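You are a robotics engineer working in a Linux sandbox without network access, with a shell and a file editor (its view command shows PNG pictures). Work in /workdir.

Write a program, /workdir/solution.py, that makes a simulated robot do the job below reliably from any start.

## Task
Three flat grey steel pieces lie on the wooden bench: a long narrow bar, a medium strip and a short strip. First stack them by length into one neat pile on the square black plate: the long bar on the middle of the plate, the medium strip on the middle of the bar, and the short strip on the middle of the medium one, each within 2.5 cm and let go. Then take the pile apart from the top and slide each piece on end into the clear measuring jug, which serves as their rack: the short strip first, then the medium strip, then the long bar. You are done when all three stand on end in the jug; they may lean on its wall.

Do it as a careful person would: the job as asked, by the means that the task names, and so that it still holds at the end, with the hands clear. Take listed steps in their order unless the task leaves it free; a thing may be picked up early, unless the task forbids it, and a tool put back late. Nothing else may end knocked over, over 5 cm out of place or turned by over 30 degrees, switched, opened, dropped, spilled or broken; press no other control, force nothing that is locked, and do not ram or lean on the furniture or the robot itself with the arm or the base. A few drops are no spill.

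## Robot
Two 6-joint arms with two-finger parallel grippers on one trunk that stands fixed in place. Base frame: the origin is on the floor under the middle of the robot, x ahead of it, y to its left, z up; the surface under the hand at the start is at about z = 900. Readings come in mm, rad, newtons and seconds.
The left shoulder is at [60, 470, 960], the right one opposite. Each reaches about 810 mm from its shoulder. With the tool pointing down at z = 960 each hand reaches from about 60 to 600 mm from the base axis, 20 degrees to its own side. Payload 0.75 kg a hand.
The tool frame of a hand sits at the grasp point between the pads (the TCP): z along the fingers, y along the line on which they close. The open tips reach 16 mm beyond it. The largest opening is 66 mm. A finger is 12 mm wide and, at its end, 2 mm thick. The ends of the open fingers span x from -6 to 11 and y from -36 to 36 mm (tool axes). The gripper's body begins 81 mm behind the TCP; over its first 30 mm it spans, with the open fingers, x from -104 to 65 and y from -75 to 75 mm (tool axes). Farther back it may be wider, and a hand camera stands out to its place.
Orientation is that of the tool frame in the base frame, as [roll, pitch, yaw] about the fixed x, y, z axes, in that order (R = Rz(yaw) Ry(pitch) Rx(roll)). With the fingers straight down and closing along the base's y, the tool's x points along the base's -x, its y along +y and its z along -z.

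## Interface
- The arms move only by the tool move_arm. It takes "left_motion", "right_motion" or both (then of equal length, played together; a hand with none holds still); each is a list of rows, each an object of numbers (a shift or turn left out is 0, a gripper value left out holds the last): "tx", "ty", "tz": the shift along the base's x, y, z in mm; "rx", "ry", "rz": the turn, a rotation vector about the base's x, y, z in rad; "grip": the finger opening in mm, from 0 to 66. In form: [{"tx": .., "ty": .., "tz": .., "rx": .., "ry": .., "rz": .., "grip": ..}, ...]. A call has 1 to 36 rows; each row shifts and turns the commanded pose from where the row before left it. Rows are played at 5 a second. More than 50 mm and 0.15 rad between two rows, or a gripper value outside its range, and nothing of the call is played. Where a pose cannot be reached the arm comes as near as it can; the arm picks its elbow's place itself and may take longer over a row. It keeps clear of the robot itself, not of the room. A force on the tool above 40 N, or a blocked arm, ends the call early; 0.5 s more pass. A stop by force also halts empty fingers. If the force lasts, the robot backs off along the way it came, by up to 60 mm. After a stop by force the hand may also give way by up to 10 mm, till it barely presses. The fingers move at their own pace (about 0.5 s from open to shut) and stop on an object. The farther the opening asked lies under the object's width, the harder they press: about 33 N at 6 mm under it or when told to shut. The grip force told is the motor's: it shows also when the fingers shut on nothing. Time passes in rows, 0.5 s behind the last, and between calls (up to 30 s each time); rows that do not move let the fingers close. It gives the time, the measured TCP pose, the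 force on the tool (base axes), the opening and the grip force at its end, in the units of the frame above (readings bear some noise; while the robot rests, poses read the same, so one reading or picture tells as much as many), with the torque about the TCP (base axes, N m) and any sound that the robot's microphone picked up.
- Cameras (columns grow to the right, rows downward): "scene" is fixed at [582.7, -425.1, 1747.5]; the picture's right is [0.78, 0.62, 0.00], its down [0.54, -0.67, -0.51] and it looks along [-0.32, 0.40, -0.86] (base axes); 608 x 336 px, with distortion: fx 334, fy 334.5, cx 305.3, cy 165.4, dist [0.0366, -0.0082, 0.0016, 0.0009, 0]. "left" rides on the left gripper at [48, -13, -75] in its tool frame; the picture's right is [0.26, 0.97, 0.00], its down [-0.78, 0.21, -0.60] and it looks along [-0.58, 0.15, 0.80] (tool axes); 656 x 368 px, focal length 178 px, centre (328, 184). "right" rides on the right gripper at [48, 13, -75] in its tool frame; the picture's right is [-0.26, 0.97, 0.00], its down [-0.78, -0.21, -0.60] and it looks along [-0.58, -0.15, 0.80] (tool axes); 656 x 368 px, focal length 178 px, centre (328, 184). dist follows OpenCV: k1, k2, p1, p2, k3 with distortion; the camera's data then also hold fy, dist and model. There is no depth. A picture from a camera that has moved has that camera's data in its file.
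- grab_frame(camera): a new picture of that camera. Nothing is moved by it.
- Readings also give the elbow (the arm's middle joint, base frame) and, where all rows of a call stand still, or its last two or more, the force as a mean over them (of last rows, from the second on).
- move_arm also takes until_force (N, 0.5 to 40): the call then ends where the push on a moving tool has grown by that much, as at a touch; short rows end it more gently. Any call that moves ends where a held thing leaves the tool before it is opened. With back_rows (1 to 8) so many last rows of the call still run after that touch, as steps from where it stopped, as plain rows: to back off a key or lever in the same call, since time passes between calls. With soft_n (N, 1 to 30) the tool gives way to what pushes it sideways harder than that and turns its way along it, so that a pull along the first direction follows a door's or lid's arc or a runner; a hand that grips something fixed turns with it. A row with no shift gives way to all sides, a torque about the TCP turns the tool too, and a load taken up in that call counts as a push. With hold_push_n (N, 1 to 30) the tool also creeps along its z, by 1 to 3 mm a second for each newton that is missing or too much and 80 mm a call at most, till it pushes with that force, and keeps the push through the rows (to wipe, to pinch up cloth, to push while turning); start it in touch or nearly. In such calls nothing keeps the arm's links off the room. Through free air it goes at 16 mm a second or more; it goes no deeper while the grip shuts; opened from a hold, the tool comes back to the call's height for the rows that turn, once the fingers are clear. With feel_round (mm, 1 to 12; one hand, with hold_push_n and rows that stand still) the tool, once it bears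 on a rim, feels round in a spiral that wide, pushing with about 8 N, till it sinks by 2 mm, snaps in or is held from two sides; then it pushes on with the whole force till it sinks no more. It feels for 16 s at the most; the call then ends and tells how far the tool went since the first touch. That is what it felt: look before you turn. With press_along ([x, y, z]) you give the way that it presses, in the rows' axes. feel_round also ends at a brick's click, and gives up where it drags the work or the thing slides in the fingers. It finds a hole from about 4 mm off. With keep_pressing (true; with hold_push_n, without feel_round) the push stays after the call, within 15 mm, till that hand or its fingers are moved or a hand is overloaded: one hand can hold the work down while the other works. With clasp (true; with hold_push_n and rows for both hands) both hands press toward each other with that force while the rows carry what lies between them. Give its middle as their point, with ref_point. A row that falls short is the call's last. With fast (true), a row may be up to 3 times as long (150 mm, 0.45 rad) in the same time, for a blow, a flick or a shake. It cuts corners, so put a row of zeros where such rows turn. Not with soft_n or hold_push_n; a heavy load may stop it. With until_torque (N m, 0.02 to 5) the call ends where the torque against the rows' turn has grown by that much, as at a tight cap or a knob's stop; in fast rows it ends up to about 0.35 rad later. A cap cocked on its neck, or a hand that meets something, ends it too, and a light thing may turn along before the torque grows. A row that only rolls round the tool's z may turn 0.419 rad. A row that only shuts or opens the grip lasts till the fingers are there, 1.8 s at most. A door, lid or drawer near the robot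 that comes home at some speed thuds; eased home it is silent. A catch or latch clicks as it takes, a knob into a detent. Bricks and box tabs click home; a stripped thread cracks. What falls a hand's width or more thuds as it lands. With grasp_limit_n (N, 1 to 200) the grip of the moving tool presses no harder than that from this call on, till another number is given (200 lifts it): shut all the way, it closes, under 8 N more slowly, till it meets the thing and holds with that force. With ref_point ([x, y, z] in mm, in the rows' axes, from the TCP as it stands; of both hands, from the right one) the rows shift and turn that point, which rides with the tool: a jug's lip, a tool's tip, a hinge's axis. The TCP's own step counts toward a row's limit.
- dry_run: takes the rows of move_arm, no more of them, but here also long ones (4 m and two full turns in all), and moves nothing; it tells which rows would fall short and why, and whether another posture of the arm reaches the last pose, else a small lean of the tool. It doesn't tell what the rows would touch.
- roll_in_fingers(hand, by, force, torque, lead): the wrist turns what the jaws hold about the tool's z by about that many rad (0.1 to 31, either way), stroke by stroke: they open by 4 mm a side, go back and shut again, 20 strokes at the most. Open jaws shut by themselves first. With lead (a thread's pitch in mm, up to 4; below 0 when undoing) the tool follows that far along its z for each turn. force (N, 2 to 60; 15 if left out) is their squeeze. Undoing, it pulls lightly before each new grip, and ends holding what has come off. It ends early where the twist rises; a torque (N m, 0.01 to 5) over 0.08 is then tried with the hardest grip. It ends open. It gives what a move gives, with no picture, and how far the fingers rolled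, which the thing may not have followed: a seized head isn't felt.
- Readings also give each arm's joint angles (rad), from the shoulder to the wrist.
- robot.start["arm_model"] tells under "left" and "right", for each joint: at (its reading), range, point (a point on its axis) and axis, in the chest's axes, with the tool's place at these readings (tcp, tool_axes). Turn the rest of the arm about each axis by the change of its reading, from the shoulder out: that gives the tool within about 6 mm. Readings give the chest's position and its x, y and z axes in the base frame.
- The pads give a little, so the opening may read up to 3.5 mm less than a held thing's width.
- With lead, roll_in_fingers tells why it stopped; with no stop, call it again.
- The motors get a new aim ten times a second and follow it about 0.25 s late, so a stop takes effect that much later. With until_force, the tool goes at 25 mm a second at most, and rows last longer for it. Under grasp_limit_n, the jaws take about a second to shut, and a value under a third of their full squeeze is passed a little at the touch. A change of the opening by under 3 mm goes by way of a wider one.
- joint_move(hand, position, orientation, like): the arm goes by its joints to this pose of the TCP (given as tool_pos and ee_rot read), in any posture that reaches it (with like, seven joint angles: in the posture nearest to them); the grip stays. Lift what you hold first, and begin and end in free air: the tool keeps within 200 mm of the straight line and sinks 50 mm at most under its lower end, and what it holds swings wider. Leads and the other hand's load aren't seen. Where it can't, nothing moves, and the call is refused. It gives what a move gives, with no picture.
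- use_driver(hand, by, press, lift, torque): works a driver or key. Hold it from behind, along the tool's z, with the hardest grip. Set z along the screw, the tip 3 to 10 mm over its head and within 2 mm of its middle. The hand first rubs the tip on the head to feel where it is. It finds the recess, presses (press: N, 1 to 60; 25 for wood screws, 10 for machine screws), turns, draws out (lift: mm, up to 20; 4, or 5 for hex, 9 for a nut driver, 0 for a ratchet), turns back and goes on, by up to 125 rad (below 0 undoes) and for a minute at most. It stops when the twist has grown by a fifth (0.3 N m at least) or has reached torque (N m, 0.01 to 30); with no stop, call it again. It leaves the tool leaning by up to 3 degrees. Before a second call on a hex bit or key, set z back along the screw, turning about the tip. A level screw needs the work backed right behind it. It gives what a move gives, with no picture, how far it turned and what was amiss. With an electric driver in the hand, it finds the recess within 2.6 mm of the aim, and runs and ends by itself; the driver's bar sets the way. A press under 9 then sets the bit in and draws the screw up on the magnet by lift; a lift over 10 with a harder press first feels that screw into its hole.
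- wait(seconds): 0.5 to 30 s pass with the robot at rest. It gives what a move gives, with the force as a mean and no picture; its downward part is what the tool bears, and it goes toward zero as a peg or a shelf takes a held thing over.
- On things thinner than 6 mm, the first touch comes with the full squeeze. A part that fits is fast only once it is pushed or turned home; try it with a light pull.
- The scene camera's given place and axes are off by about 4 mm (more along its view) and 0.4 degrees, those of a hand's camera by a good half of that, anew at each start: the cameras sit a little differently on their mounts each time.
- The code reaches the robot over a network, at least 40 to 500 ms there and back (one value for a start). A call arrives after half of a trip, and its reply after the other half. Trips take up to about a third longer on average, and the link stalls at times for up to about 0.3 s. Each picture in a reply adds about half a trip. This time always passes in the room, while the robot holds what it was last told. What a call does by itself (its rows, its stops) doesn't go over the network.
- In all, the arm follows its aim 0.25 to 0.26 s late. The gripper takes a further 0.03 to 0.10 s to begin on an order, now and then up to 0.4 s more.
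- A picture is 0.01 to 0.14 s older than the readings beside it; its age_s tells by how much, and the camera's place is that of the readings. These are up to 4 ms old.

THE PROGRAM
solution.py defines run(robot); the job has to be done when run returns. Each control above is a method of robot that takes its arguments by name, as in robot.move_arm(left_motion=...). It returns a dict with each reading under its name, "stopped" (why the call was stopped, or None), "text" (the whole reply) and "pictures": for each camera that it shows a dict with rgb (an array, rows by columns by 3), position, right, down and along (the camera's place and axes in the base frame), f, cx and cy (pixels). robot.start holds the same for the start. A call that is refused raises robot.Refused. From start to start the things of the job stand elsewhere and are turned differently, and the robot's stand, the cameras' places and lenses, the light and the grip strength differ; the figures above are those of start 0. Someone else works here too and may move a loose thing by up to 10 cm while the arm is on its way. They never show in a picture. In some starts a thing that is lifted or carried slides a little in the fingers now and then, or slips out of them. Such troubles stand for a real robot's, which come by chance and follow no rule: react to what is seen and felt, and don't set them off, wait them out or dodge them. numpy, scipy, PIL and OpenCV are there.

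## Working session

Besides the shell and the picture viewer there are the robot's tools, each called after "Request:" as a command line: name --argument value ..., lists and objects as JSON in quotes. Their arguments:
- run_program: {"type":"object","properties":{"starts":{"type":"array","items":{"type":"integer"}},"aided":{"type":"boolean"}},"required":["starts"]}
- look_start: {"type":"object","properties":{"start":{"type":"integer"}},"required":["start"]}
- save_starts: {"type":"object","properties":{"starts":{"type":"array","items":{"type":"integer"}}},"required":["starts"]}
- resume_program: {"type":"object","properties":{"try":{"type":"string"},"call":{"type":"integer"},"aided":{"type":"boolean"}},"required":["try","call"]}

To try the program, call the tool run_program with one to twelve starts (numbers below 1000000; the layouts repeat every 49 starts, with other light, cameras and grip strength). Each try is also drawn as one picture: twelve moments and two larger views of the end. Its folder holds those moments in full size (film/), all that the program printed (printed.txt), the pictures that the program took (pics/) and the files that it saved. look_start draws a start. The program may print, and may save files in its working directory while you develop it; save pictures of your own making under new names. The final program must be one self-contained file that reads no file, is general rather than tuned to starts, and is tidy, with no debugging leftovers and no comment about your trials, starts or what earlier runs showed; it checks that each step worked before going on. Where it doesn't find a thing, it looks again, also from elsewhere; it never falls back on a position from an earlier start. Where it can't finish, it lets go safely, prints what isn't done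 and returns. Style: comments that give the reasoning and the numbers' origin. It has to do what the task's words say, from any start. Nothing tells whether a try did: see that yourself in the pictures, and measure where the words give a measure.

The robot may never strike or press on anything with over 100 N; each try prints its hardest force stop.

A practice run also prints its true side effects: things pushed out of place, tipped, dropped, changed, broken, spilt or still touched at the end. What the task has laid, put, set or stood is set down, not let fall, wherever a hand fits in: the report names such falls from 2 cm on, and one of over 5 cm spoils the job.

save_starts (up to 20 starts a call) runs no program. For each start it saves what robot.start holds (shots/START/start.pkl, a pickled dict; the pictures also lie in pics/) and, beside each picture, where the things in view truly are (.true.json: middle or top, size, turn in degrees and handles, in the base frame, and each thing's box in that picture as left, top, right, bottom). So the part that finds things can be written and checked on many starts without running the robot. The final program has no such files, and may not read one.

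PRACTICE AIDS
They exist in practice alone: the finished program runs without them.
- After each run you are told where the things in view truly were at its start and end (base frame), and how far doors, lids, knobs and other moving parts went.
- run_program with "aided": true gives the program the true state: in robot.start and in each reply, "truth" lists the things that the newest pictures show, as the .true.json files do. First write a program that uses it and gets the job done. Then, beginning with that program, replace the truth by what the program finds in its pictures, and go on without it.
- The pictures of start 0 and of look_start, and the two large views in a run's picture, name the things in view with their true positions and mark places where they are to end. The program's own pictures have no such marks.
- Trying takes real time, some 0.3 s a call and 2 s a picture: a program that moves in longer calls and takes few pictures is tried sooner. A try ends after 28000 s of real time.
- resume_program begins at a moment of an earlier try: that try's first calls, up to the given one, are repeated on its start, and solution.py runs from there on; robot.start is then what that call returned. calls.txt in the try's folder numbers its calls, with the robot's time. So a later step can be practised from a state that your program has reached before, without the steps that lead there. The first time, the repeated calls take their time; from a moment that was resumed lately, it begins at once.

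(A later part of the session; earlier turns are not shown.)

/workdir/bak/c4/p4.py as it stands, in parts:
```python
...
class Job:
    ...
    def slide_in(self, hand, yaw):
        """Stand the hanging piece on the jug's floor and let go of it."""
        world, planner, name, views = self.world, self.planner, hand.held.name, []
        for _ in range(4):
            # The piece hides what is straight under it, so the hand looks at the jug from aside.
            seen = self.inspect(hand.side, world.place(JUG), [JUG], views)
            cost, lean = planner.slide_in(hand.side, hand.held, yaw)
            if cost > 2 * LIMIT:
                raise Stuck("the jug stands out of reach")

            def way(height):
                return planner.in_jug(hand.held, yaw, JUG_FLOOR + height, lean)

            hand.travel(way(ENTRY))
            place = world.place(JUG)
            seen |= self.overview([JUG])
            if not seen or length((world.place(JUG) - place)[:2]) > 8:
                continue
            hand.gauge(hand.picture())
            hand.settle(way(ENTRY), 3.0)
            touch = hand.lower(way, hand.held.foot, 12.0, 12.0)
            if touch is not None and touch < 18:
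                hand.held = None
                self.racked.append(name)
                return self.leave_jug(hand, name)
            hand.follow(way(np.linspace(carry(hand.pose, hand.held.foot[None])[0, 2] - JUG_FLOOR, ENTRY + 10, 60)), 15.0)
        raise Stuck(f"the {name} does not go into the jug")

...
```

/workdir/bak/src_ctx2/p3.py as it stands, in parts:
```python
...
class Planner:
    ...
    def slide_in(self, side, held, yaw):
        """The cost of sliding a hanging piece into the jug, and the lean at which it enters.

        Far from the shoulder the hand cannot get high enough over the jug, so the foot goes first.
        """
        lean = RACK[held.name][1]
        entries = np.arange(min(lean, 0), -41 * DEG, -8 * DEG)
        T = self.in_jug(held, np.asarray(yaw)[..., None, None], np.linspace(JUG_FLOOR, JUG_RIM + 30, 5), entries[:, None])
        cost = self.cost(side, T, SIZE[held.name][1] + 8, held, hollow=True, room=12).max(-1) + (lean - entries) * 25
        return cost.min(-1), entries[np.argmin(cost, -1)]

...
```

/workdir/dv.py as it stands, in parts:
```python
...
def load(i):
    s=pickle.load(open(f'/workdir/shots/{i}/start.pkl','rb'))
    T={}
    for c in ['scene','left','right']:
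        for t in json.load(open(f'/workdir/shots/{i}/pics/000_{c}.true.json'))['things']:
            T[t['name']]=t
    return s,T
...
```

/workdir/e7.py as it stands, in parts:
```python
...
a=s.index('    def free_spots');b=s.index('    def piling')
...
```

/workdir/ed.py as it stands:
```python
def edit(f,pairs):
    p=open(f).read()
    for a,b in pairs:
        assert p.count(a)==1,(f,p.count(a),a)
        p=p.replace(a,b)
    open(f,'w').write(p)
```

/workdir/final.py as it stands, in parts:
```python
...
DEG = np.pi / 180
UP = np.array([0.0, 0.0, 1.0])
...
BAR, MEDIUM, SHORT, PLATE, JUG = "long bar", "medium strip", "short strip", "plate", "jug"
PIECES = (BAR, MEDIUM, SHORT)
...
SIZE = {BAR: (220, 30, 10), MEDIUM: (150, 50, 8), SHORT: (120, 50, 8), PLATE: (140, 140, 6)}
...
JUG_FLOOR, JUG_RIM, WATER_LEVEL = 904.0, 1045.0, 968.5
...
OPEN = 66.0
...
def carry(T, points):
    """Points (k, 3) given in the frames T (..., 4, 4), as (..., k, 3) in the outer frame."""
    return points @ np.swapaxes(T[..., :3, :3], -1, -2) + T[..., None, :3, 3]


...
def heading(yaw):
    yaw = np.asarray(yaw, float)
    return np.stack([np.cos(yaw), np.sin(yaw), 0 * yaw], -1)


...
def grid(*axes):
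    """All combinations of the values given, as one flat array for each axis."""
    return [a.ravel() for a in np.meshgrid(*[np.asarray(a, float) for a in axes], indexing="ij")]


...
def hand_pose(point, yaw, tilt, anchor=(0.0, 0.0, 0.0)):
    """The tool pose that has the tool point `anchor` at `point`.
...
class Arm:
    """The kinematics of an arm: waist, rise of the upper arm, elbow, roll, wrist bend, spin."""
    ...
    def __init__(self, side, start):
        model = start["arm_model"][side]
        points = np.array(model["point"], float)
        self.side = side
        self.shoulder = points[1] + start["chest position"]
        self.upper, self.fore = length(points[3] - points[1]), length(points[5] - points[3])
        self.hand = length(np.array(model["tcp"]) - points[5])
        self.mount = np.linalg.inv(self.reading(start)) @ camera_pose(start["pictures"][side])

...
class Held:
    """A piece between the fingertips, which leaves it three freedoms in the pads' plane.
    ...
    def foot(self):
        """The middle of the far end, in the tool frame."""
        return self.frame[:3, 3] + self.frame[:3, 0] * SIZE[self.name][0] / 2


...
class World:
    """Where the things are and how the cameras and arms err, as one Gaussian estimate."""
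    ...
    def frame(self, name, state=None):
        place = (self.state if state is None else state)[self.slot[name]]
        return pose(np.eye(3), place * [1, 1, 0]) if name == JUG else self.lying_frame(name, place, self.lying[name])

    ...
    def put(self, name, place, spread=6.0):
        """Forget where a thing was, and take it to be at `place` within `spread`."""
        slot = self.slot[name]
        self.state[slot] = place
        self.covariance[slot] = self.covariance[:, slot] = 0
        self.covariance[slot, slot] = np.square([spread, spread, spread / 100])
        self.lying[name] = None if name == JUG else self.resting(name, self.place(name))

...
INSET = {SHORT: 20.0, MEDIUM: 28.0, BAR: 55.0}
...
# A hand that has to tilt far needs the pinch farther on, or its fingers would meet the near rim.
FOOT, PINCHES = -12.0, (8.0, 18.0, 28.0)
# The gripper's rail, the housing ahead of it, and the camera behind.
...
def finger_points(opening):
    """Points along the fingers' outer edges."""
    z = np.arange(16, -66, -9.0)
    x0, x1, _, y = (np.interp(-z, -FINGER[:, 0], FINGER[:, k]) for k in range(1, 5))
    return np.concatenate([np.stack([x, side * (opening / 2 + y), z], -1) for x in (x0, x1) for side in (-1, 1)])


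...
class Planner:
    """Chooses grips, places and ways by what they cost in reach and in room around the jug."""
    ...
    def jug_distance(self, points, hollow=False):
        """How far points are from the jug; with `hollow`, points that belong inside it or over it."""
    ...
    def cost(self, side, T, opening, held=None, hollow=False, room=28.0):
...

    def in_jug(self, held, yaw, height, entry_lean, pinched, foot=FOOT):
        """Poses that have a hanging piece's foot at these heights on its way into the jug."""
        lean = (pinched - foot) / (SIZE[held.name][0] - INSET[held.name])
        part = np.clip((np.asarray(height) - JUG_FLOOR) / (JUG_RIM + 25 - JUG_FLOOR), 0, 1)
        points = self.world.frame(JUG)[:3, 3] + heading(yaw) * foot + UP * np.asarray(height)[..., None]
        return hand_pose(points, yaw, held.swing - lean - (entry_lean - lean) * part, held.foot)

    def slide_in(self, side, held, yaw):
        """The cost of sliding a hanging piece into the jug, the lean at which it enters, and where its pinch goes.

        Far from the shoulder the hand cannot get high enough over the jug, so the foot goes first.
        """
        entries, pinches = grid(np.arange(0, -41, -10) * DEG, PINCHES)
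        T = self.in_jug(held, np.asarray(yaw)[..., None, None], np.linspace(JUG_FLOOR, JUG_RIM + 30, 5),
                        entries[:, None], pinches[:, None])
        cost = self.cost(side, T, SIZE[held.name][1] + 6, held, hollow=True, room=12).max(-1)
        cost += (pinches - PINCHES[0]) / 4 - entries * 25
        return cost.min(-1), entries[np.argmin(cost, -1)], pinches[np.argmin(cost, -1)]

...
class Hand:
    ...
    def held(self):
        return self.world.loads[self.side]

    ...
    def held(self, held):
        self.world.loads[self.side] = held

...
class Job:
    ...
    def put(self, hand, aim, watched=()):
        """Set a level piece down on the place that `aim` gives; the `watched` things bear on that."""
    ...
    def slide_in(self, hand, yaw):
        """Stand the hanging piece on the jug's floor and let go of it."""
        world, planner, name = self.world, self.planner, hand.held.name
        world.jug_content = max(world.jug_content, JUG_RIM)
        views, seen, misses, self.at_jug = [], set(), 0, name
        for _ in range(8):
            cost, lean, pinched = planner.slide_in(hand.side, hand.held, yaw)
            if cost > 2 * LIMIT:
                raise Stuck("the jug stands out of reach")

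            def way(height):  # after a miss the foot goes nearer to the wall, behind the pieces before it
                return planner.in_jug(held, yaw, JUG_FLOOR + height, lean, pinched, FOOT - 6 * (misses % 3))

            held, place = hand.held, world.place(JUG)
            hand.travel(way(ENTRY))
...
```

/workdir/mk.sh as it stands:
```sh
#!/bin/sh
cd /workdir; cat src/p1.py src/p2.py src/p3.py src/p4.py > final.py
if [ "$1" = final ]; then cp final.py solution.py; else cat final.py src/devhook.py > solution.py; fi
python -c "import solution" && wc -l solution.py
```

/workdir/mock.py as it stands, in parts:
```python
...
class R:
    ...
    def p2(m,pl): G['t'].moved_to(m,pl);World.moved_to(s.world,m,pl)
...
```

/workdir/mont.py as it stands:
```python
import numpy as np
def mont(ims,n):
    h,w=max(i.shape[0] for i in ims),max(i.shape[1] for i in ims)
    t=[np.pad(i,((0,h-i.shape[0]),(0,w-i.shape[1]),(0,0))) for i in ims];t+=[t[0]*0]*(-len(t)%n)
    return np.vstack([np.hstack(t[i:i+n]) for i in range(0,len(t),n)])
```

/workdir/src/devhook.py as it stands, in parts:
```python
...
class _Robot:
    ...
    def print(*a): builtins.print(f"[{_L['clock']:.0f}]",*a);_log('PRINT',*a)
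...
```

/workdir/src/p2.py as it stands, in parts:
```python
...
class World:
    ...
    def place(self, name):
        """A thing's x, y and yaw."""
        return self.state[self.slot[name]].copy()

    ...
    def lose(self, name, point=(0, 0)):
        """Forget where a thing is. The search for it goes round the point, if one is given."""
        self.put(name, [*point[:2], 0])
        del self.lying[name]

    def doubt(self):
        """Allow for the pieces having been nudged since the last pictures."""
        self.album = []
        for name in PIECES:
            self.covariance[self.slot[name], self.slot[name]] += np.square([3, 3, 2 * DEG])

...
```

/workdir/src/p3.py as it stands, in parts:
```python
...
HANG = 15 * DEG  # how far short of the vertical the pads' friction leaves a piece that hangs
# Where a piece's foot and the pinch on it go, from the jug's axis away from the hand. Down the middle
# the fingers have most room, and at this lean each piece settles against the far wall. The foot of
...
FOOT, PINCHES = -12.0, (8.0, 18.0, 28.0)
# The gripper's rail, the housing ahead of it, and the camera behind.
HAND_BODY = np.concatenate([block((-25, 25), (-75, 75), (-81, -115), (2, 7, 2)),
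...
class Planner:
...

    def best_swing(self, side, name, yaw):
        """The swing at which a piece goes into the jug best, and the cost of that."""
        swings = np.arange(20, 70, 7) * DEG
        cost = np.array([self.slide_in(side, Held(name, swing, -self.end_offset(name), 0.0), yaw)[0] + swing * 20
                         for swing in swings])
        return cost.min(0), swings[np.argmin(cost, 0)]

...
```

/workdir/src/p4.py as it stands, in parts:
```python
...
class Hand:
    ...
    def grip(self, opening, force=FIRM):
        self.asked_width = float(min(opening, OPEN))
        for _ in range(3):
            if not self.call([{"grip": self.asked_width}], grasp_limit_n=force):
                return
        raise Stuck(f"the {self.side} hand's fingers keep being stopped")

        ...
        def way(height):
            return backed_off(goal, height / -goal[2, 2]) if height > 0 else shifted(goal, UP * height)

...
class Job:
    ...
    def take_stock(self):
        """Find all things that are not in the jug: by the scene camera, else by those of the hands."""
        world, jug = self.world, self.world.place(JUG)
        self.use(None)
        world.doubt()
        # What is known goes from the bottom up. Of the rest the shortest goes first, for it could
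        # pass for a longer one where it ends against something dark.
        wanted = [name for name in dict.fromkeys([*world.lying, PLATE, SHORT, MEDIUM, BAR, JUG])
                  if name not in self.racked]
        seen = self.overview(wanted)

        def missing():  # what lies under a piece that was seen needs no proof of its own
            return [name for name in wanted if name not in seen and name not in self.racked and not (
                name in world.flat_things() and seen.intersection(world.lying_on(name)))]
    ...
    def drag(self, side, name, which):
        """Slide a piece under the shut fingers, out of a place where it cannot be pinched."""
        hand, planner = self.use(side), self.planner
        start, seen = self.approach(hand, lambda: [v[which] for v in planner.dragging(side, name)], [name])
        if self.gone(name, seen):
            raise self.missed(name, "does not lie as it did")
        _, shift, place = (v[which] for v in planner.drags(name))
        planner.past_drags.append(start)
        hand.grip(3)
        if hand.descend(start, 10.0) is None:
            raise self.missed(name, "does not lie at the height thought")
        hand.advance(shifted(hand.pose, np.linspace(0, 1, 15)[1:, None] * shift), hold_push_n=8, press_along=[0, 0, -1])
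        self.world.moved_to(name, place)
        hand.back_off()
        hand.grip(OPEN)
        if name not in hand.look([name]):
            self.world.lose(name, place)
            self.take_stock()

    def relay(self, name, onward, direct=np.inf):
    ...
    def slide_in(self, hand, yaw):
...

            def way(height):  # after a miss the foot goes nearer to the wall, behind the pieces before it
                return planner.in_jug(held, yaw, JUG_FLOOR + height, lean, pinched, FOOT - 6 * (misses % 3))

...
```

```bash
cd /workdir; export OMP_NUM_THREADS=1; mkdir -p bak/c13a; cp src/* bak/c13a/; cp final.py bak/c13a/final_046.py; cat ed.py; cat mks.sh; cat src/scen.py | head -30
python - <<'E'
from ed import edit
edit('src/p3.py',[
("FOOT, PINCHES = -12.0, (8.0, 18.0, 28.0)","FOOT, LEAN = {SHORT: 20.0, MEDIUM: 14.0, BAR: 6.0}, 8 * DEG"),
("""    def in_jug(self, held, yaw, height, entry_lean, pinched, foot=FOOT):""","""    def in_jug(self, held, yaw, height, entry_lean, back=0.0):"""),
("""        lean = (pinched - foot) / (SIZE[held.name][0] - INSET[held.name])
""",""),
("""        points = self.world.frame(JUG)[:3, 3] + heading(yaw) * foot + UP * np.asarray(height)[..., None]
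        return hand_pose(points, yaw, held.swing - lean - (entry_lean - lean) * part, held.foot)""",
"""        foot = FOOT[held.name] * (1 - part) - back
        points = self.world.frame(JUG)[:3, 3] + heading(yaw) * foot[..., None] + UP * np.asarray(height)[..., None]
        return hand_pose(points, yaw, held.swing - LEAN - (entry_lean - LEAN) * part, held.foot)"""),
("""        entries, pinches = grid(np.arange(0, -41, -10) * DEG, PINCHES)""","""        entries = np.arange(0, -41, -10) * DEG"""),
("""                        entries[:, None], pinches[:, None])""","""                        entries[:, None])"""),
("""        cost += (pinches - PINCHES[0]) / 4 - entries * 25
        return cost.min(-1), entries[np.argmin(cost, -1)], pinches[np.argmin(cost, -1)]""","""        cost -= entries * 25
        return cost.min(-1), entries[np.argmin(cost, -1)]"""),
])
edit('src/p4.py',[
("cost, lean, pinched = planner.slide_in","cost, lean = planner.slide_in"),
("lean, pinched, FOOT - 6 * (misses % 3))","lean, 12 * (misses % 3))"),
])
E
./mk.sh
```

```text
def edit(f,pairs):
    p=open(f).read()
    for a,b in pairs:
        assert p.count(a)==1,(f,p.count(a),a)
        p=p.replace(a,b)
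    open(f,'w').write(p)
#!/bin/sh
# practice build with scenarios: ./mks.sh "N_BAR,N_MED,N_SHO,N_UP,SEED,COLLECT,RACK=0,3,2,0,1,1,0"
cd /workdir; ./mk.sh >/dev/null; echo "$1" >> solution.py; cat src/scen.py >> solution.py; python -c "import solution" && wc -l solution.py


# ---- practice scenarios (not part of the final file): pieces are let go askew over the pile
_S=dict(left={BAR:N_BAR,MEDIUM:N_MED,SHORT:N_SHO},up={SHORT:N_UP,MEDIUM:N_UP,BAR:0},pending=None,rng=None)
def _rng(job):
    if _S['rng'] is None: _S['rng']=np.random.default_rng(int(abs(job.robot.start['left_tool_pos'][0])*10)+SEED)
    return _S['rng']
def _drop(job,hand,why):
    n=hand.held.name;c=(hand.pose@hand.held.frame)[:3,3];hand.held=None
    hand.grip(OPEN);hand.call([{},{}]);hand.slide(25*UP);hand.grip(0);job.world.lose(n,c);_S['pending']=n
    _S['k']=_S.get('k',0)+1
    raise Stuck(f"TEST {_S['k']} {n} {why}")
_put0=Job.put
def _put(job,hand,aim,watched=()):
    n=hand.held.name;r=_rng(job)
    if watched and _S['left'][n]>0:
        _S['left'][n]-=1;w=job.world
        for _ in range(40):
            a=aim();side=r.choice([-1,1])*(r.uniform(55,85) if n==BAR else r.uniform(9,42) if n==MEDIUM else r.uniform(12,50));along=r.normal()*28;yaw=r.normal()*(10 if r.random()<.7 else 45)*DEG
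            if n==SHORT and not _S['left'][n]: side,along,yaw=r.normal(size=3)*[2,8,2*DEG]
            p=a+heading(a[2])*along+heading(a[2]+np.pi/2)*side+UP*yaw
            P=np.array([w.lying_frame(n,q,np.array([job.planner.pile_height(n)+12,0,0])) for q in(p,p+UP*np.pi)])@np.linalg.inv(hand.held.frame)
            c=job.planner.hovering(hand.side,P,OPEN,hand.held)
            if c.min()<60:
                g=P[c.argmin()];hand.travel(backed_off(g,35));hand.slide(35*g[:3,2]);_drop(job,hand,f'side {side:.0f} along {along:.0f} yaw {yaw/DEG:.0f}')
    return _put0(job,hand,aim,watched)
Job.put=_put
_up0=Job.stand_up
def _up(job,hand,swing):
    n=hand.held.name;r=_rng(job)
2414 solution.py
```

Request:
run_program --starts '[445,448,450,452]' --aided true

```text
start 445: the program ran to its end; ended at 604 s after 525 calls; force stops 0; side effects: none; picture: runs/047_start445/film.png
truly, at the start (base frame, mm): sawn flat bar middle [374.0, -10.0, 905.0], turned -180.0 degrees; scaly cover plate middle [484.0, 143.0, 903.0], turned -172.0 degrees; long butt strip middle [503.0, -152.0, 904.0], turned -180.0 degrees; short butt strip middle [479.0, 472.0, 904.0], turned -180.0 degrees; water jug middle [343.0, 321.0, 972.0], turned 162.0 degrees
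truly, at the end (base frame, mm): sawn flat bar middle [383.0, 307.0, 1000.0], turned -33.0 degrees; scaly cover plate middle [484.0, 143.0, 903.0], turned -172.0 degrees; long butt strip middle [375.0, 312.0, 969.0], turned 137.0 degrees; short butt strip middle [379.0, 309.0, 956.0], turned -48.0 degrees; water jug middle [349.0, 317.0, 972.0], turned 164.0 degrees; vice jaw middle [255.0, 820.0, 970.0], slid to -0.0 (shut 0.0, open 80.0); vice screw bar middle [180.0, 820.0, 946.0], turned to -0.0 degrees (shut 0.0, open 200.0)
truly, parts that move: vice jaw slides from 0 (shut) to 80 (open) mm: -0 at the start, -0 to -0 on the way, -0 at the end; vice screw bar turns from 0 (shut) to 200 (open) degrees: -0 at the start, -0 to -0 on the way, -0 at the end; right fitting bench drawer slides from 0 (shut) to 415 (open) mm: 0 at the start, 0 to 0 on the way, 0 at the end
[222] Trying again: the short strip has slipped out of the fingers.
[455] Trying again: the long bar has slipped out of the fingers.
[506] Trying again: the long bar has slipped out of the fingers.
[602] Done: the pile was built, and all three pieces stand in the jug.
END ('lon', 123, 904.0, 20) ('med', 123, 904.0, 12) ('sho', 125, 904.0, 16)
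calls 525 looks 59 cpu 21

start 448: the program ran to its end; ended at 572 s after 489 calls; force stops 0; side effects: none; picture: runs/047_start448/film.png
truly, at the start (base frame, mm): sawn flat bar middle [336.0, -162.0, 905.0], turned 180.0 degrees; scaly cover plate middle [444.0, -14.0, 903.0], turned -120.0 degrees; long butt strip middle [338.0, -269.0, 904.0], turned 180.0 degrees; short butt strip middle [389.0, 332.0, 904.0], turned 180.0 degrees; jug top [335.0, 204.0, 904.0], turned 176.0 degrees; water jug middle [320.0, 205.0, 972.0], turned 176.0 degrees
truly, at the end (base frame, mm): sawn flat bar middle [347.0, 189.0, 1001.0], turned 136.0 degrees; scaly cover plate middle [444.0, -14.0, 903.0], turned -120.0 degrees; long butt strip middle [344.0, 197.0, 970.0], turned 135.0 degrees; short butt strip middle [347.0, 195.0, 956.0], turned -45.0 degrees; water jug middle [321.0, 202.0, 972.0], turned 173.0 degrees
truly, parts that move: left fitting bench drawer slides from 0 (shut) to 415 (open) mm: 0 at the start, 0 to 0 on the way, 0 at the end; right fitting bench drawer slides from 0 (shut) to 415 (open) mm: 0 at the start, 0 to 0 on the way, 0 at the end; vice jaw slides from 0 (shut) to 80 (open) mm: -0 at the start, -0 to -0 on the way, -0 at the end; vice screw bar turns from 0 (shut) to 200 (open) degrees: -0 at the start, -0 to -0 on the way, -0 at the end
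[178] Trying again: the short strip has slipped out of the fingers.
[448] Trying again: the long bar has slipped out of the fingers.
[570] Done: the pile was built, and all three pieces stand in the jug.
END ('lon', 121, 904.0, 16) ('med', 121, 904.0, 9) ('sho', 124, 904.0, 12)
calls 489 looks 57 cpu 20

start 450: the program ran to its end; ended at 460 s after 401 calls; force stops 0; side effects: none; picture: runs/047_start450/film.png
truly, at the start (base frame, mm): sawn flat bar middle [640.0, -218.0, 905.0], turned -180.0 degrees; scaly cover plate middle [443.0, -94.0, 903.0], turned 165.0 degrees; long butt strip middle [541.0, -281.0, 904.0], turned -180.0 degrees; short butt strip middle [553.0, 220.0, 904.0], turned -180.0 degrees; water jug middle [372.0, 123.0, 972.0], turned 65.0 degrees
truly, at the end (base frame, mm): sawn flat bar middle [379.0, 94.0, 1002.0], turned -49.0 degrees; scaly cover plate middle [443.0, -94.0, 903.0], turned 165.0 degrees; long butt strip middle [375.0, 100.0, 971.0], turned -50.0 degrees; vice jaw middle [255.0, 770.0, 970.0], slid to -0.0 (shut 0.0, open 80.0); vice screw bar middle [180.0, 770.0, 946.0], turned to -0.0 degrees (shut 0.0, open 200.0)
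truly, parts that move: vice jaw slides from 0 (shut) to 80 (open) mm: -0 at the start, -0 to -0 on the way, -0 at the end; vice screw bar turns from 0 (shut) to 200 (open) degrees: -0 at the start, -0 to -0 on the way, -0 at the end
[458] Done: the pile was built, and all three pieces stand in the jug.
END ('lon', 120, 904.0, 15) ('med', 120, 904.0, 7) ('sho', 106, 904.0, 29)
calls 401 looks 47 cpu 18

start 452: the program ran to its end; ended at 419 s after 356 calls; force stops 0; side effects: none; picture: runs/047_start452/film.png
truly, at the start (base frame, mm): sawn flat bar middle [354.0, -228.0, 905.0], turned -180.0 degrees; scaly cover plate middle [316.0, -120.0, 903.0], turned -180.0 degrees; long butt strip middle [424.0, -373.0, 904.0], turned -180.0 degrees; short butt strip middle [316.0, 286.0, 904.0], turned -180.0 degrees; jug top [382.0, 66.0, 904.0], turned 106.0 degrees; water jug middle [378.0, 80.0, 972.0], turned 106.0 degrees; sanding block middle [626.0, -450.0, 915.0], turned -180.0 degrees; lid middle [750.0, -60.0, 1019.0], turned -180.0 degrees
truly, at the end (base frame, mm): sawn flat bar middle [395.0, 48.0, 1001.0], turned 140.0 degrees; scaly cover plate middle [316.0, -120.0, 903.0], turned 180.0 degrees; long butt strip middle [388.0, 52.0, 971.0], turned 138.0 degrees; short butt strip middle [399.0, 38.0, 962.0], turned -42.0 degrees; sanding block middle [626.0, -450.0, 915.0], turned -180.0 degrees
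truly, parts that move: vice jaw slides from 0 (shut) to 80 (open) mm: -0 at the start, -0 to -0 on the way, -0 at the end; vice screw bar turns from 0 (shut) to 200 (open) degrees: -0 at the start, -0 to -0 on the way, -0 at the end; left fitting bench drawer slides from 0 (shut) to 415 (open) mm: 0 at the start, 0 to 0 on the way, 0 at the end
[417] Done: the pile was built, and all three pieces stand in the jug.
END ('lon', 120, 904.0, 19) ('med', 120, 904.0, 13) ('sho', 110, 904.0, 30)
calls 356 looks 39 cpu 11
```

```bash
cd /workdir; export OMP_NUM_THREADS=1; cat > t68.py <<'E'
"""lean just before / after each release in the jug, and later changes.  (lean, foot z, centre r, foot s, top s)"""
import sys,pickle,glob,numpy as np
N=['short butt strip','long butt strip','sawn flat bar'];LEN=dict(zip(N,[120,150,220]))
for r in sorted(sum([glob.glob(a) for a in sys.argv[1:] if a[0]!='-'],[])):
    L=pickle.load(open(r+'/log.pkl','rb'));T={};last=None;prev=None
    yaw=np.radians(float([l.split()[-1] for l in open(r+'/log.txt') if '] racking' in l][-1]));h=np.array([np.cos(yaw),np.sin(yaw)])
    print(r);wl=66;clock=0
    for k,(kind,kw,rep) in enumerate(L['calls']):
        clock=rep.get('clock',clock)
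        for t in rep.get('truth') or []: T[t['name']]=t
        if not all(x in T for x in N+['water jug']): continue
        j=T['water jug'];a=np.radians(j['yaw']);ax=np.array(j['centre'][:2])-14.5*np.array([np.cos(a),np.sin(a)])
        s=[]
        for n in N:
            t=T[n];d=np.array(t['centre'][:2])-ax
            if np.hypot(*d)<70 and t['foot_top_z'][0]<(1040 if '-a' in sys.argv else 918) and t['centre'][2]>935: s.append((n[:3],abs(t['tilt']-90),int(t['foot_top_z'][0]),int(round(d@h)),int(round(h[0]*d[1]-h[1]*d[0]))))
        w=wl if kind=='grab_frame' else round(min(rep.get('left_gripper_width',66),rep.get('right_gripper_width',66)))
        line=f"   {k} {clock:.1f} w{w} "+'  '.join('%s %2d° z%d s%d/%d'%x for x in s)+f'  jug {ax.round()}'
        if s and (last is None or len(s)!=len(last) or max(abs(a[1]-b[1]) for a,b in zip(s,last))>=3):
            if prev and prev[1]: print(prev[0])
            print(line);last=s;prev=None
        else: prev=(line,s)
        wl=w
E
python t68.py 'runs/047*'
```

```text
runs/047_start445
   281 331.4 w50 sho  7° z917 s24/0  jug [357. 317.]
   288 336.7 w50 sho  9° z905 s21/1  jug [359. 316.]
   289 338.8 w55 sho 16° z904 s29/2  jug [363. 314.]
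   349 404.3 w50 sho 17° z904 s29/2  jug [363. 314.]
   350 405.2 w50 sho 17° z904 s29/2  lon  9° z911 s11/1  jug [363. 314.]
   356 409.4 w50 sho 17° z904 s29/2  lon  8° z904 s10/0  jug [363. 314.]
   357 411.1 w56 sho 17° z904 s28/3  lon 21° z904 s21/0  jug [363. 313.]
   503 580.8 w30 sho 18° z904 s27/2  lon 22° z904 s20/-1  jug [363. 313.]
   504 581.7 w30 sho 18° z904 s27/2  lon 22° z904 s20/-1  saw 12° z909 s7/2  jug [363. 313.]
   513 588.4 w30 sho 18° z904 s27/2  lon 22° z904 s19/0  saw 13° z904 s2/2  jug [363. 313.]
   514 590.1 w50 sho 35° z904 s16/4  lon 33° z904 s11/5  saw 33° z904 s21/4  jug [363. 313.]
runs/047_start448
   275 317.5 w50 sho  8° z917 s24/1  jug [334. 204.]
   282 322.5 w50 sho  8° z904 s24/1  jug [335. 202.]
   283 324.1 w56 sho 15° z904 s30/0  jug [336. 199.]
   343 392.5 w50 sho 17° z904 s30/-1  jug [336. 199.]
   344 393.3 w50 sho 16° z904 s30/0  lon  9° z911 s16/4  jug [336. 199.]
   354 400.8 w50 sho 15° z904 s30/0  lon  8° z904 s13/3  jug [336. 199.]
   355 402.1 w56 sho 17° z904 s30/0  lon 18° z904 s26/3  jug [336. 199.]
   356 403.7 w56 sho 36° z904 s10/1  lon 33° z904 s6/-1  jug [335. 200.]
   462 544.8 w30 sho 37° z904 s10/1  lon 33° z904 s6/-1  jug [335. 200.]
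   463 545.6 w30 sho 37° z904 s10/1  lon 33° z904 s6/-1  saw 23° z917 s3/2  jug [335. 200.]
   470 551.5 w30 sho 35° z904 s11/4  lon 32° z904 s8/3  saw 23° z908 s3/2  jug [335. 200.]
   471 552.3 w30 sho 34° z904 s13/5  lon 31° z904 s8/4  saw 24° z904 s4/2  jug [335. 200.]
   477 556.6 w30 sho 34° z904 s13/5  lon 31° z904 s8/4  saw 22° z904 s2/2  jug [335. 200.]
   478 557.9 w50 sho 34° z904 s12/4  lon 31° z904 s8/4  saw 31° z904 s16/0  jug [335. 200.]
runs/047_start450
   231 268.2 w50 sho  8° z917 s24/-1  jug [366. 110.]
   240 274.7 w50 sho  8° z904 s25/-1  jug [366. 109.]
   241 276.3 w56 sho 13° z904 s31/0  jug [371. 107.]
   300 344.9 w50 sho 14° z904 s30/-1  jug [371. 107.]
   301 345.6 w50 sho 14° z904 s30/-1  lon  8° z912 s16/-2  jug [371. 107.]
   311 352.9 w50 sho 14° z904 s30/0  lon  9° z904 s13/-1  jug [371. 106.]
   312 354.1 w56 sho 15° z904 s30/0  lon 17° z904 s23/-1  jug [371. 106.]
   377 435.2 w30 sho 16° z904 s29/0  lon 18° z904 s21/-1  jug [371. 106.]
   378 436.0 w30 sho 16° z904 s29/0  lon 18° z904 s21/-1  saw  8° z914 s8/-3  jug [371. 106.]
   380 437.6 w30 sho 16° z904 s29/0  lon 18° z904 s21/-1  saw 10° z910 s10/-2  jug [371. 106.]
   381 438.4 w30 sho 16° z904 s29/0  lon 18° z904 s21/-1  saw 11° z906 s10/-2  jug [371. 106.]
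   389 444.4 w30 sho 16° z904 s29/0  lon 18° z904 s21/-1  saw 13° z904 s9/-3  jug [371. 106.]
   390 445.6 w50 sho 16° z904 s30/0  lon 30° z904 s8/-1  saw 30° z904 s15/-2  jug [371. 107.]
runs/047_start452
   193 237.0 w50 sho  7° z912 s26/-2  jug [384.  66.]
   199 241.4 w50 sho  8° z905 s25/-1  jug [386.  64.]
   200 242.9 w52 sho 16° z905 s32/-3  jug [387.  63.]
   201 244.6 w56 sho 13° z904 s33/-3  jug [386.  66.]
   260 312.7 w50 sho 14° z904 s33/-3  jug [386.  66.]
   261 313.6 w50 sho 14° z904 s33/-3  lon  7° z914 s20/-3  jug [386.  66.]
   271 321.4 w50 sho 13° z904 s32/-4  lon  7° z904 s20/-3  jug [386.  66.]
   272 323.0 w56 sho 14° z904 s32/-4  lon 14° z904 s28/-3  jug [386.  66.]
   333 394.5 w30 sho 16° z904 s32/-5  lon 16° z904 s27/-1  jug [386.  66.]
   334 395.3 w30 sho 16° z904 s32/-5  lon 16° z904 s27/-1  saw  7° z913 s12/-4  jug [386.  66.]
   335 396.2 w30 sho 16° z904 s32/-5  lon 16° z904 s27/-1  saw  9° z910 s15/-5  jug [386.  66.]
   336 397.0 w30 sho 16° z904 s32/-5  lon 16° z904 s28/-2  saw 10° z908 s16/-5  jug [386.  66.]
   344 402.9 w30 sho 16° z904 s32/-5  lon 16° z904 s27/-1  saw 11° z904 s13/-4  jug [386.  66.]
   345 404.3 w50 sho 20° z904 s30/-7  lon 30° z904 s12/-7  saw 30° z904 s19/-4  jug [386.  66.]
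```

```bash
cd /workdir; export OMP_NUM_THREADS=1; grep -h "gauge\|lower ->" runs/047*/log.txt | grep -A1 "lower ->.*904\|lower ->.*905" | grep -B1 gauge | grep -v "^--" | cut -c1-170; cat > t69.py <<'E'
exec(open('final.py').read())
from dv import load as L0
np.set_printoptions(precision=1,suppress=True,linewidth=200)
st=L0(0)[0];w=World({s:Arm(s,st) for s in('left','right')});w.put(JUG,[450,200,0]);P=Planner(w,st['pictures'])
tilts=np.arange(10,61,5)
print('tilt',tilts)
for n in (SHORT,MEDIUM):
  for op in (0,6):
    for pin in (8,18,24,28,32,36):
        T=hand_pose(np.array([450+pin,200,904+SIZE[n][0]-INSET[n]-1.]),0*tilts,tilts*DEG,Held.TIPS)
        print(n[:3],op,'%2d'%pin,P.jug_distance(carry(T,finger_points(50+op)),True).min(-1))
E
python t69.py; grep "look.*scene" runs/047_start445/log.txt | tail -7 | sed 's/seen.*jug\[/jug[/' | cut -c1-150
```

```text
[288   337]   lower -> 2.7 off [-1.4  0.2  2.3] el 101 held err [-1.9 -6.   1.8] tilt 99 z [905.0, 1024.0]
[289   337]   gauge#33 ok tilt 22 swing 30->26.1 ahead 45->42.7 above -5.8 true hang -9 err [-0.2 -5.6  3.2]
[356   409]   lower -> 13.5 off [-5.6  2.3 14.5] el 109 held err [-2.9 -4.5 13.8] tilt 98 z [904.0, 1054.0]
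[357   409]   gauge#40 ok tilt 35 swing 44->44.0 ahead 47->61.0 above 0.8 true hang -8 err [-2.1 -4.3 -1.3]
[513   588]   lower -> -0.2 off [-4.5  3.7  0.2] el 83 held err [ 0.8 -5.3  1.4] tilt 103 z [904.0, 1121.0]
[514   588]   gauge#57 ok tilt 10 swing 20->22.6 ahead 56->56.6 above -2.6 true hang -13 err [-2.3 -2.9  1.1]
[282   322]   lower -> 0.6 off [ 0.8 -0.3  0.7] el 99 held err [ 6.6 -8.6  0.1] tilt 98 z [904.0, 1024.0]
[283   322]   gauge#36 ok tilt 33 swing 41->42.7 ahead 51->51.6 above -6.3 true hang -8 err [ 5.3 -7.7  0.4]
[354   401]   lower -> -1.2 off [-2.9  3.  -0.7] el 97 held err [ 5.  -7.1 -1.3] tilt 98 z [904.0, 1054.0]
[355   401]   gauge#43 ok tilt 29 swing 39->32.5 ahead 49->45.8 above -1.3 true hang -8 err [ 7.  -9.2  1.5]
[477   557]   lower -> -9.7 off [-2.1  1.7 -8.6] el 69 held err [ 13.4 -14.7  -3.4] tilt 112 z [904.0, 1112.0]
[478   557]   gauge#55 ok tilt 8 swing 17->28.2 ahead 54->54.5 above -4.3 true hang -22 err [ 4.8 -6.5  0.3]
[240   275]   lower -> -0.9 off [-0.7  0.4 -0.9] el 79 held err [-1.8 -1.4 -1.5] tilt 98 z [904.0, 1024.0]
[241   275]   gauge#30 ok tilt 31 swing 39->40.5 ahead 49->49.5 above -5.5 true hang -8 err [-1.9 -2.  -1. ]
[311   353]   lower -> -2.2 off [-1.2  1.7 -2. ] el 81 held err [-2.3 -1.1 -2.6] tilt 99 z [904.0, 1053.0]
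[312   353]   gauge#37 ok tilt 34 swing 43->43.7 ahead 52->50.8 above -2.1 true hang -9 err [-2.  -2.7 -0.8]
[389   444]   lower -> -2.2 off [-0.5 -0.7 -2.5] el 48 held err [ 0.5 -4.3 -1.3] tilt 103 z [904.0, 1121.0]
[390   444]   gauge#45 ok tilt 13 swing 22->25.0 ahead 54->55.5 above -5.8 true hang -13 err [-2.7 -0.6 -0.8]
[199   241]   lower -> 0.8 off [ 0.6 -1.   0.5] el 55 held err [-0.4 -0.5 -1.2] tilt 98 z [905.0, 1025.0]
[200   241]   gauge#23 ok tilt 24 swing 31->27.4 ahead 49->46.6 above -8.6 true hang -8 err [-0.4 -1.1  0.1]
[271   321]   lower -> -0.9 off [-1.   2.2 -0.2] el 60 held err [-1.5  1.4 -0.8] tilt 97 z [904.0, 1054.0]
[272   321]   gauge#30 ok tilt 27 swing 36->35.0 ahead 52->52.4 above -3.0 true hang -7 err [-1.4  0.5 -1.6]
[344   403]   lower -> -0.5 off [-1.9  2.6 -0.9] el 46 held err [-0.  -0.2 -0.7] tilt 100 z [904.0, 1122.0]
[345   403]   gauge#37 ok tilt 23 swing 32->33.6 ahead 59->58.2 above -2.9 true hang -11 err [-1.2  0.5 -0.2]
tilt [10 15 20 25 30 35 40 45 50 55 60]
sho 0  8 [  9.5   7.    4.7   2.7   0.3  -2.   -4.2  -6.1  -7.5 -10.5 -12.7]
sho 0 18 [  5.4   7.5   8.4   4.9   0.6  -0.8  -1.9  -4.6  -7.3  -8.2 -10.3]
sho 0 24 [ 2.4  4.4  6.3  6.4  3.4  1.5 -1.9 -4.2 -5.2 -7.  -9. ]
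sho 0 28 [-0.1  1.9  3.9  5.9  4.9  1.5 -1.9 -3.  -4.  -6.6 -7.5]
sho 0 32 [-1.5 -0.4  1.4  3.5  5.4  1.5 -0.9 -1.9 -3.7 -5.2 -6.2]
sho 0 36 [-3.  -1.8 -0.7  0.9  3.   2.4  0.1 -0.9 -2.9 -4.  -4.9]
sho 6  8 [  7.1   4.7   2.    0.1  -0.9  -2.   -4.2  -6.6  -8.1 -10.5 -13.6]
sho 6 18 [  3.3   5.2   5.6   4.2   0.3  -2.   -3.   -4.6  -7.5  -9.3 -10.3]
sho 6 24 [  0.1   2.    3.8   4.7   0.7  -0.6  -1.9  -4.6  -6.4  -7.3 -10. ]
sho 6 28 [-1.2 -0.2  1.5  3.4  2.1  0.5 -1.9 -4.2 -5.2 -7.  -8.6]
sho 6 32 [-2.6 -1.5 -0.4  1.1  3.   1.5 -1.9 -3.2 -4.  -6.4 -7.3]
sho 6 36 [-3.3 -2.9 -1.8 -0.7  0.6  1.5 -1.3 -2.2 -3.7 -5.2 -6. ]
med 0  8 [16.4 16.7 15.2 13.6 11.7  8.6  5.5  3.2  0.6 -1.9 -3.7]
med 0 18 [11.8 13.3 14.7 15.9 14.4 11.9  9.5  5.3  1.3 -0.7 -3.4]
med 0 24 [ 8.8 10.4 11.6 12.6 13.7 13.5 10.8  7.   3.8 -0.7 -2.6]
med 0 28 [ 6.5  7.7  8.8 10.  11.1 11.7 11.7  8.3  3.8 -0.7 -2.6]
med 0 32 [ 3.5  4.7  5.9  7.2  8.4  8.5  8.7  8.9  4.1  0.7 -2.6]
med 0 36 [ 0.4  1.7  2.9  4.2  5.   5.1  5.3  5.5  5.1  1.  -2.4]
med 6  8 [13.9 14.3 12.7 11.1  9.5  7.3  3.9  0.7 -0.2 -1.9 -4.1]
med 6 18 [ 9.8 11.2 12.6 13.2 12.2  9.7  7.2  4.8  0.6 -1.3 -3.4]
med 6 24 [ 7.2  8.2  9.3 10.3 11.3 11.   8.9  5.4  1.7 -0.7 -3.4]
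med 6 28 [ 4.5  5.6  6.7  7.8  8.8  9.8  9.8  6.2  3.3 -0.7 -2.6]
med 6 32 [ 1.6  2.7  3.9  5.1  6.2  6.7  6.9  7.1  3.8 -0.7 -2.6]
med 6 36 [-0.7 -0.1  1.   2.2  3.4  3.5  3.7  3.9  3.9 -0.  -2.6]
[298   349]   look#34 scene cam [ 0.1 -0.2  0.2] conf jug,lon,med,pla  jug[-9.1 -0.7  0. ] lon[ 0.8 -3.4 -2.1] med[-3.3 -5.3  0.4] H2 0.1s
[334   391]   look#38 scene cam [ 0.1 -0.1  0.2] conf jug,lon,pla  jug[-9.  -0.6  0. ] lon[ 0.9 -3.3 -2. ] H2 0.1s
[366   421]   look#41 scene cam [0.  0.  0.1] conf jug,lon,pla  jug[-9.   0.2  0. ] lon[ 0.9 -3.3 -2. ] H2 0.0s
[400   464]   look#44 scene cam [ 0.1 -0.1  0.2] conf jug,pla lon=0.14 jug[-8.9  0.3  0. ] H2 0.1s
[443   515]   look#49 scene cam [ 0.  -0.   0.2] conf jug,pla lon=0.06 jug[-9.   0.7  0. ] H2 0.2s
[485   565]   look#55 scene cam [ 0.1 -0.1  0.2] conf jug,pla  jug[-9.   0.7  0. ] H2 0.0s
[523   602]   look#58 scene cam [ 0.  -0.   0.2] conf jug,pla  jug[-8.9  0.7  0. ] H2 0.0s
```

```bash
cd /workdir; export OMP_NUM_THREADS=1; python - <<'E'
from ed import edit
p=open('src/p3.py').read()
a=p.index("# Where a piece's foot and the pinch on it go");b=p.index("# The gripper's rail")
p=p[:a]+'''# Where a piece's foot goes, from the jug's axis away from the hand, and how it leans that way when it
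# is let go: by twice the 4 degrees at which a strip topples. On the wet glass a foot skids once its piece
# leans by some 20 degrees, so it stands near the wall leant on, as near as the fingers have room for.
# The strips lean on the far wall like books. The bar would push them over, so it gets the near wall.
STANCE = {SHORT: (19.0, 7.5 * DEG), MEDIUM: (19.0, 7.5 * DEG), BAR: (-30.0, -7.5 * DEG)}
'''+p[b:]
a=p.index("    def in_jug(");b=p.index("    def best_swing")
p=p[:a]+'''    def in_jug(self, held, yaw, height, entry_lean, share=1.0):
        """Poses that have a hanging piece's foot at these heights on its way into the jug.

        The foot enters just short of the axis, and on its way down goes this `share` of the way to its place.
        """
        foot, lean = STANCE[held.name]
        depth = np.clip(1 - (height - JUG_FLOOR) / (JUG_RIM + 25 - JUG_FLOOR), 0, 1)
        ahead = (foot + 10) * share * depth - 10
        points = self.world.frame(JUG)[:3, 3] + heading(yaw) * ahead[..., None] + UP * np.asarray(height)[..., None]
        return hand_pose(points, yaw, held.swing - entry_lean - (lean - entry_lean) * depth, held.foot)

    def slide_in(self, side, held, yaw):
        """The cost of sliding a hanging piece into the jug, and the lean at which it enters.

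        Far from the shoulder the hand cannot get high enough over the jug, so the foot goes first.
        """
        entries = np.arange(0, -41, -10) * DEG
        T = self.in_jug(held, np.asarray(yaw)[..., None, None], np.linspace(JUG_FLOOR, JUG_RIM + 30, 5),
                        entries[:, None])
        cost = self.cost(side, T, SIZE[held.name][1] + 6, held, hollow=True, room=12).max(-1) - entries * 25
        return cost.min(-1), entries[np.argmin(cost, -1)]

'''+p[b:]
open('src/p3.py','w').write(p)
edit('src/p4.py',[
("""            def way(height):  # after a miss the foot goes nearer to the wall, behind the pieces before it
                return planner.in_jug(held, yaw, JUG_FLOOR + height, lean, 12 * (misses % 3))""",
"""            def way(height):  # after a miss the foot keeps more to the middle
                return planner.in_jug(held, yaw, JUG_FLOOR + height, lean, 1 - misses % 3 / 2)"""),
("""        world.lose(name, place)
        self.hands[side].grip(OPEN)""","""        world.lose(name, place)
        world.doubt([JUG])
        self.hands[side].grip(OPEN)"""),
("        world.doubt()\n","        world.doubt(PIECES)\n"),
])
edit('src/p2.py',[
('''    def doubt(self):
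        """Allow for the pieces having been nudged since the last pictures."""
        self.album = []
        for name in PIECES:''','''    def doubt(self, names):
        """Allow for these things having been nudged since the last pictures."""
        self.album = []
        for name in names:'''),
])
E
grep -n "doubt(" *.py src/*.py | grep -v "^final\|^solution" ; ./mk.sh; sed -n 1,200p mock.py | head -120
```

```text
src/p2.py:312:    def doubt(self, names):
src/p4.py:266:        world.doubt(PIECES)
src/p4.py:689:        world.doubt([JUG])
2418 solution.py
"""Logic test with a kinematic stand-in: python mock.py first last seed [-q] [-n: no troubles] [-v]"""
import sys,time,traceback,copy
exec(open('final.py').read())
from dv import load
np.set_printoptions(precision=1,suppress=True,linewidth=200)
TN={BAR:'sawn flat bar',MEDIUM:'long butt strip',SHORT:'short butt strip',PLATE:'scaly cover plate',JUG:'water jug'}
def tplace(T,n):
    t=T[TN[n]];c=np.array(t['centre'],float);a=np.radians(t['yaw'])
    if n==JUG:c=c-14.5*heading(a)
    return np.array([c[0],c[1],a])
G={}
def ev(*a):
    G['ev'].append(' '.join(str(x) for x in a))
    if '-v' in sys.argv: print('   ',*a)
class R:
    Refused=RuntimeError
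    def __init__(s,start): s.start=start
    def grab_frame(s,camera): return s.start
def sync(w):
    t=G['t'];w.lying={}
    for n in t.lying: w.put(n,t.place(n),1.)
    w.handle_votes=-20.*(np.abs(wrap(BEARINGS-t.place(JUG)[2]))>6*DEG)
def study(w,pic,wanted):
    sync(w);return {n for n in wanted if n in G['t'].lying}
World.study=study
World.gauge=lambda w,pic,held:held
Hand.picture=lambda s:type('P',(),{})()
Hand.slack=lambda s,a:(np.full(6,1e-9),np.zeros(6))
def free(t,n,pl):
    p=Planner(t,{});pts=carry(pose(turn(2,pl[2]),pl*[1,1,0]+UP*935),body(n,(12,3,1))) if n!=JUG else pl*[1,1,0]+ring(62,935)
    if pts[:,0].min()<290 or pts[:,0].max()>(700 if n!=JUG else 680) or np.abs(pts[:,1]).max()>520: return False
    if n!=JUG and p.jug_distance(pts).min()<5: return False
    return all(t.gap(o,pts).min()>4 for o in t.flat_things([n]))
def disturb():
    t,rng=G['t'],G['rng']
    for _ in range(50):
        n=rng.choice([n for n in t.lying if n==JUG or ((t.lying[n][0]==BENCH or '-w' in sys.argv) and not t.lying_on(n)) or n==PLATE and '-w' in sys.argv])
        if n==PLATE and t.lying_on(n):
            pl=t.place(n)+np.r_[heading(rng.uniform(0,7))[:2]*rng.uniform(40,100),rng.uniform(-.3,.3)];u=copy.deepcopy(t);u.moved_to(n,pl);riders=t.lying_on(n);v=copy.deepcopy(u)
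            for m in riders+[n]: del v.lying[m]
            if all(free(v,m,u.place(m)) for m in riders+[n]): t.moved_to(n,pl);ev('MOVED pile',pl);return
            continue
        pl=t.place(n)+np.r_[heading(rng.uniform(0,7))[:2]*rng.uniform(40,100),rng.uniform(-.4,.4)]
        if free(t,n,pl): t.put(n,pl,1.);ev('MOVED',n,pl);return
def call(s,rows,driven=0.,**o):
    w,t,rng=s.world,G['t'],G['rng'];G['calls']+=1
    if 'grip' in rows[0]:
        g=rows[0]['grip'];s.width=g
        if g==0:
            if not s.held:
                tips=carry(s.pose,Held.TIPS[None])[0]
                n=[n for n in t.flat_things([PLATE]) if t.gap(n,tips)<0][-1];del t.lying[n];s.width=SIZE[n][1]
            else: s.width=SIZE[s.held.name][1]
        return None
    T=w.readings[s.side];p=Planner(t,{})
    for r in rows:
        T0=T;T=nudged(T,np.array([r.get(k,0) for k in('tx','ty','tz','rx','ry','rz')]))
        ins=length((carry(T,Held.TIPS[None])[0]-t.frame(JUG)[:3,3])[:2])<50;room=p.room(s.side,T,s.width,s.held,ins)
        wh=lambda:'/'.join([f.name for f in traceback.extract_stack() if f.filename=='<string>'][3:-2])
        if s.held:
            k=wh().split('/');k='/'.join([x for x in k if x in('pick','put','stand_up','slide_in','lay_down','back_off','travel','inspect','sink')]);prop=k=='stand_up' and p.floor_room(T,None)<SIZE[s.held.name][0]-INSET[s.held.name]-20
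            ex=s.arm.burden(T,WEIGHT[s.held.name]*(PROPPED if prop else 1))-LIFTS;up=(s.arm.joints(T)-s.arm.joints(T0))[1]*1000
            if ex>0:
                e=G['ex'].setdefault(s.held.name[:3]+':'+k,[0,0]);e[0]=max(e[0],ex);e[1]+=max(up,0)*(ex>.15)
        if room<G['room']: G['room']=float(room);G['rw']=wh()+' z%.0f w%.0f t%.0f'%(T[2,3],s.width,yaw_and_tilt(T)[1]/DEG)
        if G['calls']>12 and p.strain(s.side,T)>G['strain']: G['strain']=float(p.strain(s.side,T));G['sw']=wh()
    w.readings[s.side]=T;s.aim=s.angles
    if s.held and len(rows)>2 and rng.random()<G['slip'] and p.floor_room(T,None)>10:
        n=s.held.name;c=(T@s.held.frame)[:3,3];s.held=None;w.lose(n,c);s.width=0
        if length((c-t.place(JUG))[:2])<45: ev('SLIP into jug',n)
        else:
            for k in range(200):
                pl=np.r_[c[:2]+rng.normal(size=2)*(20+k/3),rng.uniform(0,3.2)]
                if free(t,n,pl) or (k<3 and t.gap(PLATE,pl)<-20): break
            t.put(n,pl,1.);ev('SLIP',n,pl)
        raise Stuck(f"the {n} has slipped out of the fingers")
Hand.call=call
def lower(s,way,probe,beyond,push=3.5):
    s.advance([way(10.)]);s.advance([way(0.)]);return 0.
Hand.lower=lower
_tr=Hand.travel
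def travel(s,goal):
    if G['moves'] and G['rng'].random()<.06 and apart(s.pose,goal)>100: G['moves']-=1;disturb()
    _tr(s,goal)
Hand.travel=travel
World.feel=lambda *a:None
_lg=Job.let_go
def let_go(s,h):
    f=h.pose@h.held.frame;G['t'].put(h.held.name,[f[0,3],f[1,3],np.arctan2(f[1,0],f[0,0])],1.);_lg(s,h)
Job.let_go=let_go
_sh=Job.drag
def drag(s,side,n,which):
    ev('drag',side,n,which)
    def p2(m,pl): G['t'].moved_to(m,pl);World.moved_to(s.world,m,pl)
    s.world.moved_to=p2
    try:_sh(s,side,n,which)
    finally: del s.world.moved_to
Job.drag=drag
_pk=Job.pick
def pick(s,side,n,off,onward=0.):
    ev('pick',side[0],n[:3],'end' if off else 'mid',s.world.place(n)*[1,1,1/DEG],'%.0f'%s.planner.picks(side,n,off)[1].min());G['picks']+=1;_pk(s,side,n,off,onward)
Job.pick=pick
_put0=Job.put
def jput(job,hand,aim,watched=()):
    n=hand.held.name;r=G['rng'];t=G['t']
    if '-j' in sys.argv and watched and n not in G['j']:
        G['j'].add(n)
        for _ in range(99):
            a=aim();side=r.choice([-1,1])*(r.uniform(20,85) if n==BAR else r.uniform(9,48) if n==MEDIUM else r.uniform(12,58));along=r.normal()*28;yaw=r.normal()*(8 if r.random()<.7 else 45)*DEG
            p=a+heading(a[2])*along+heading(a[2]+np.pi/2)*side+UP*yaw
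            if job.planner.jug_distance(job.planner.footprint(n,p,0.)+UP*915).min()>0: break
        hand.held=None;job.world.lose(n,p);hand.width=0;t.put(n,p,1.);ev('JUMBLE',n,p*[1,1,1/DEG],'side %.0f'%side,t.lying[n]*[1,1/DEG,1/DEG])
        raise Stuck(f"the {n} has slipped out of the fingers")
    return _put0(job,hand,aim,watched)
Job.put=jput
if '-j' in sys.argv: Job.rack_next=lambda s:True
_pr=print
def print(*a):
    if G.get('on'): ev('PRINT',*a)
    else: _pr(*a,flush=True)
```

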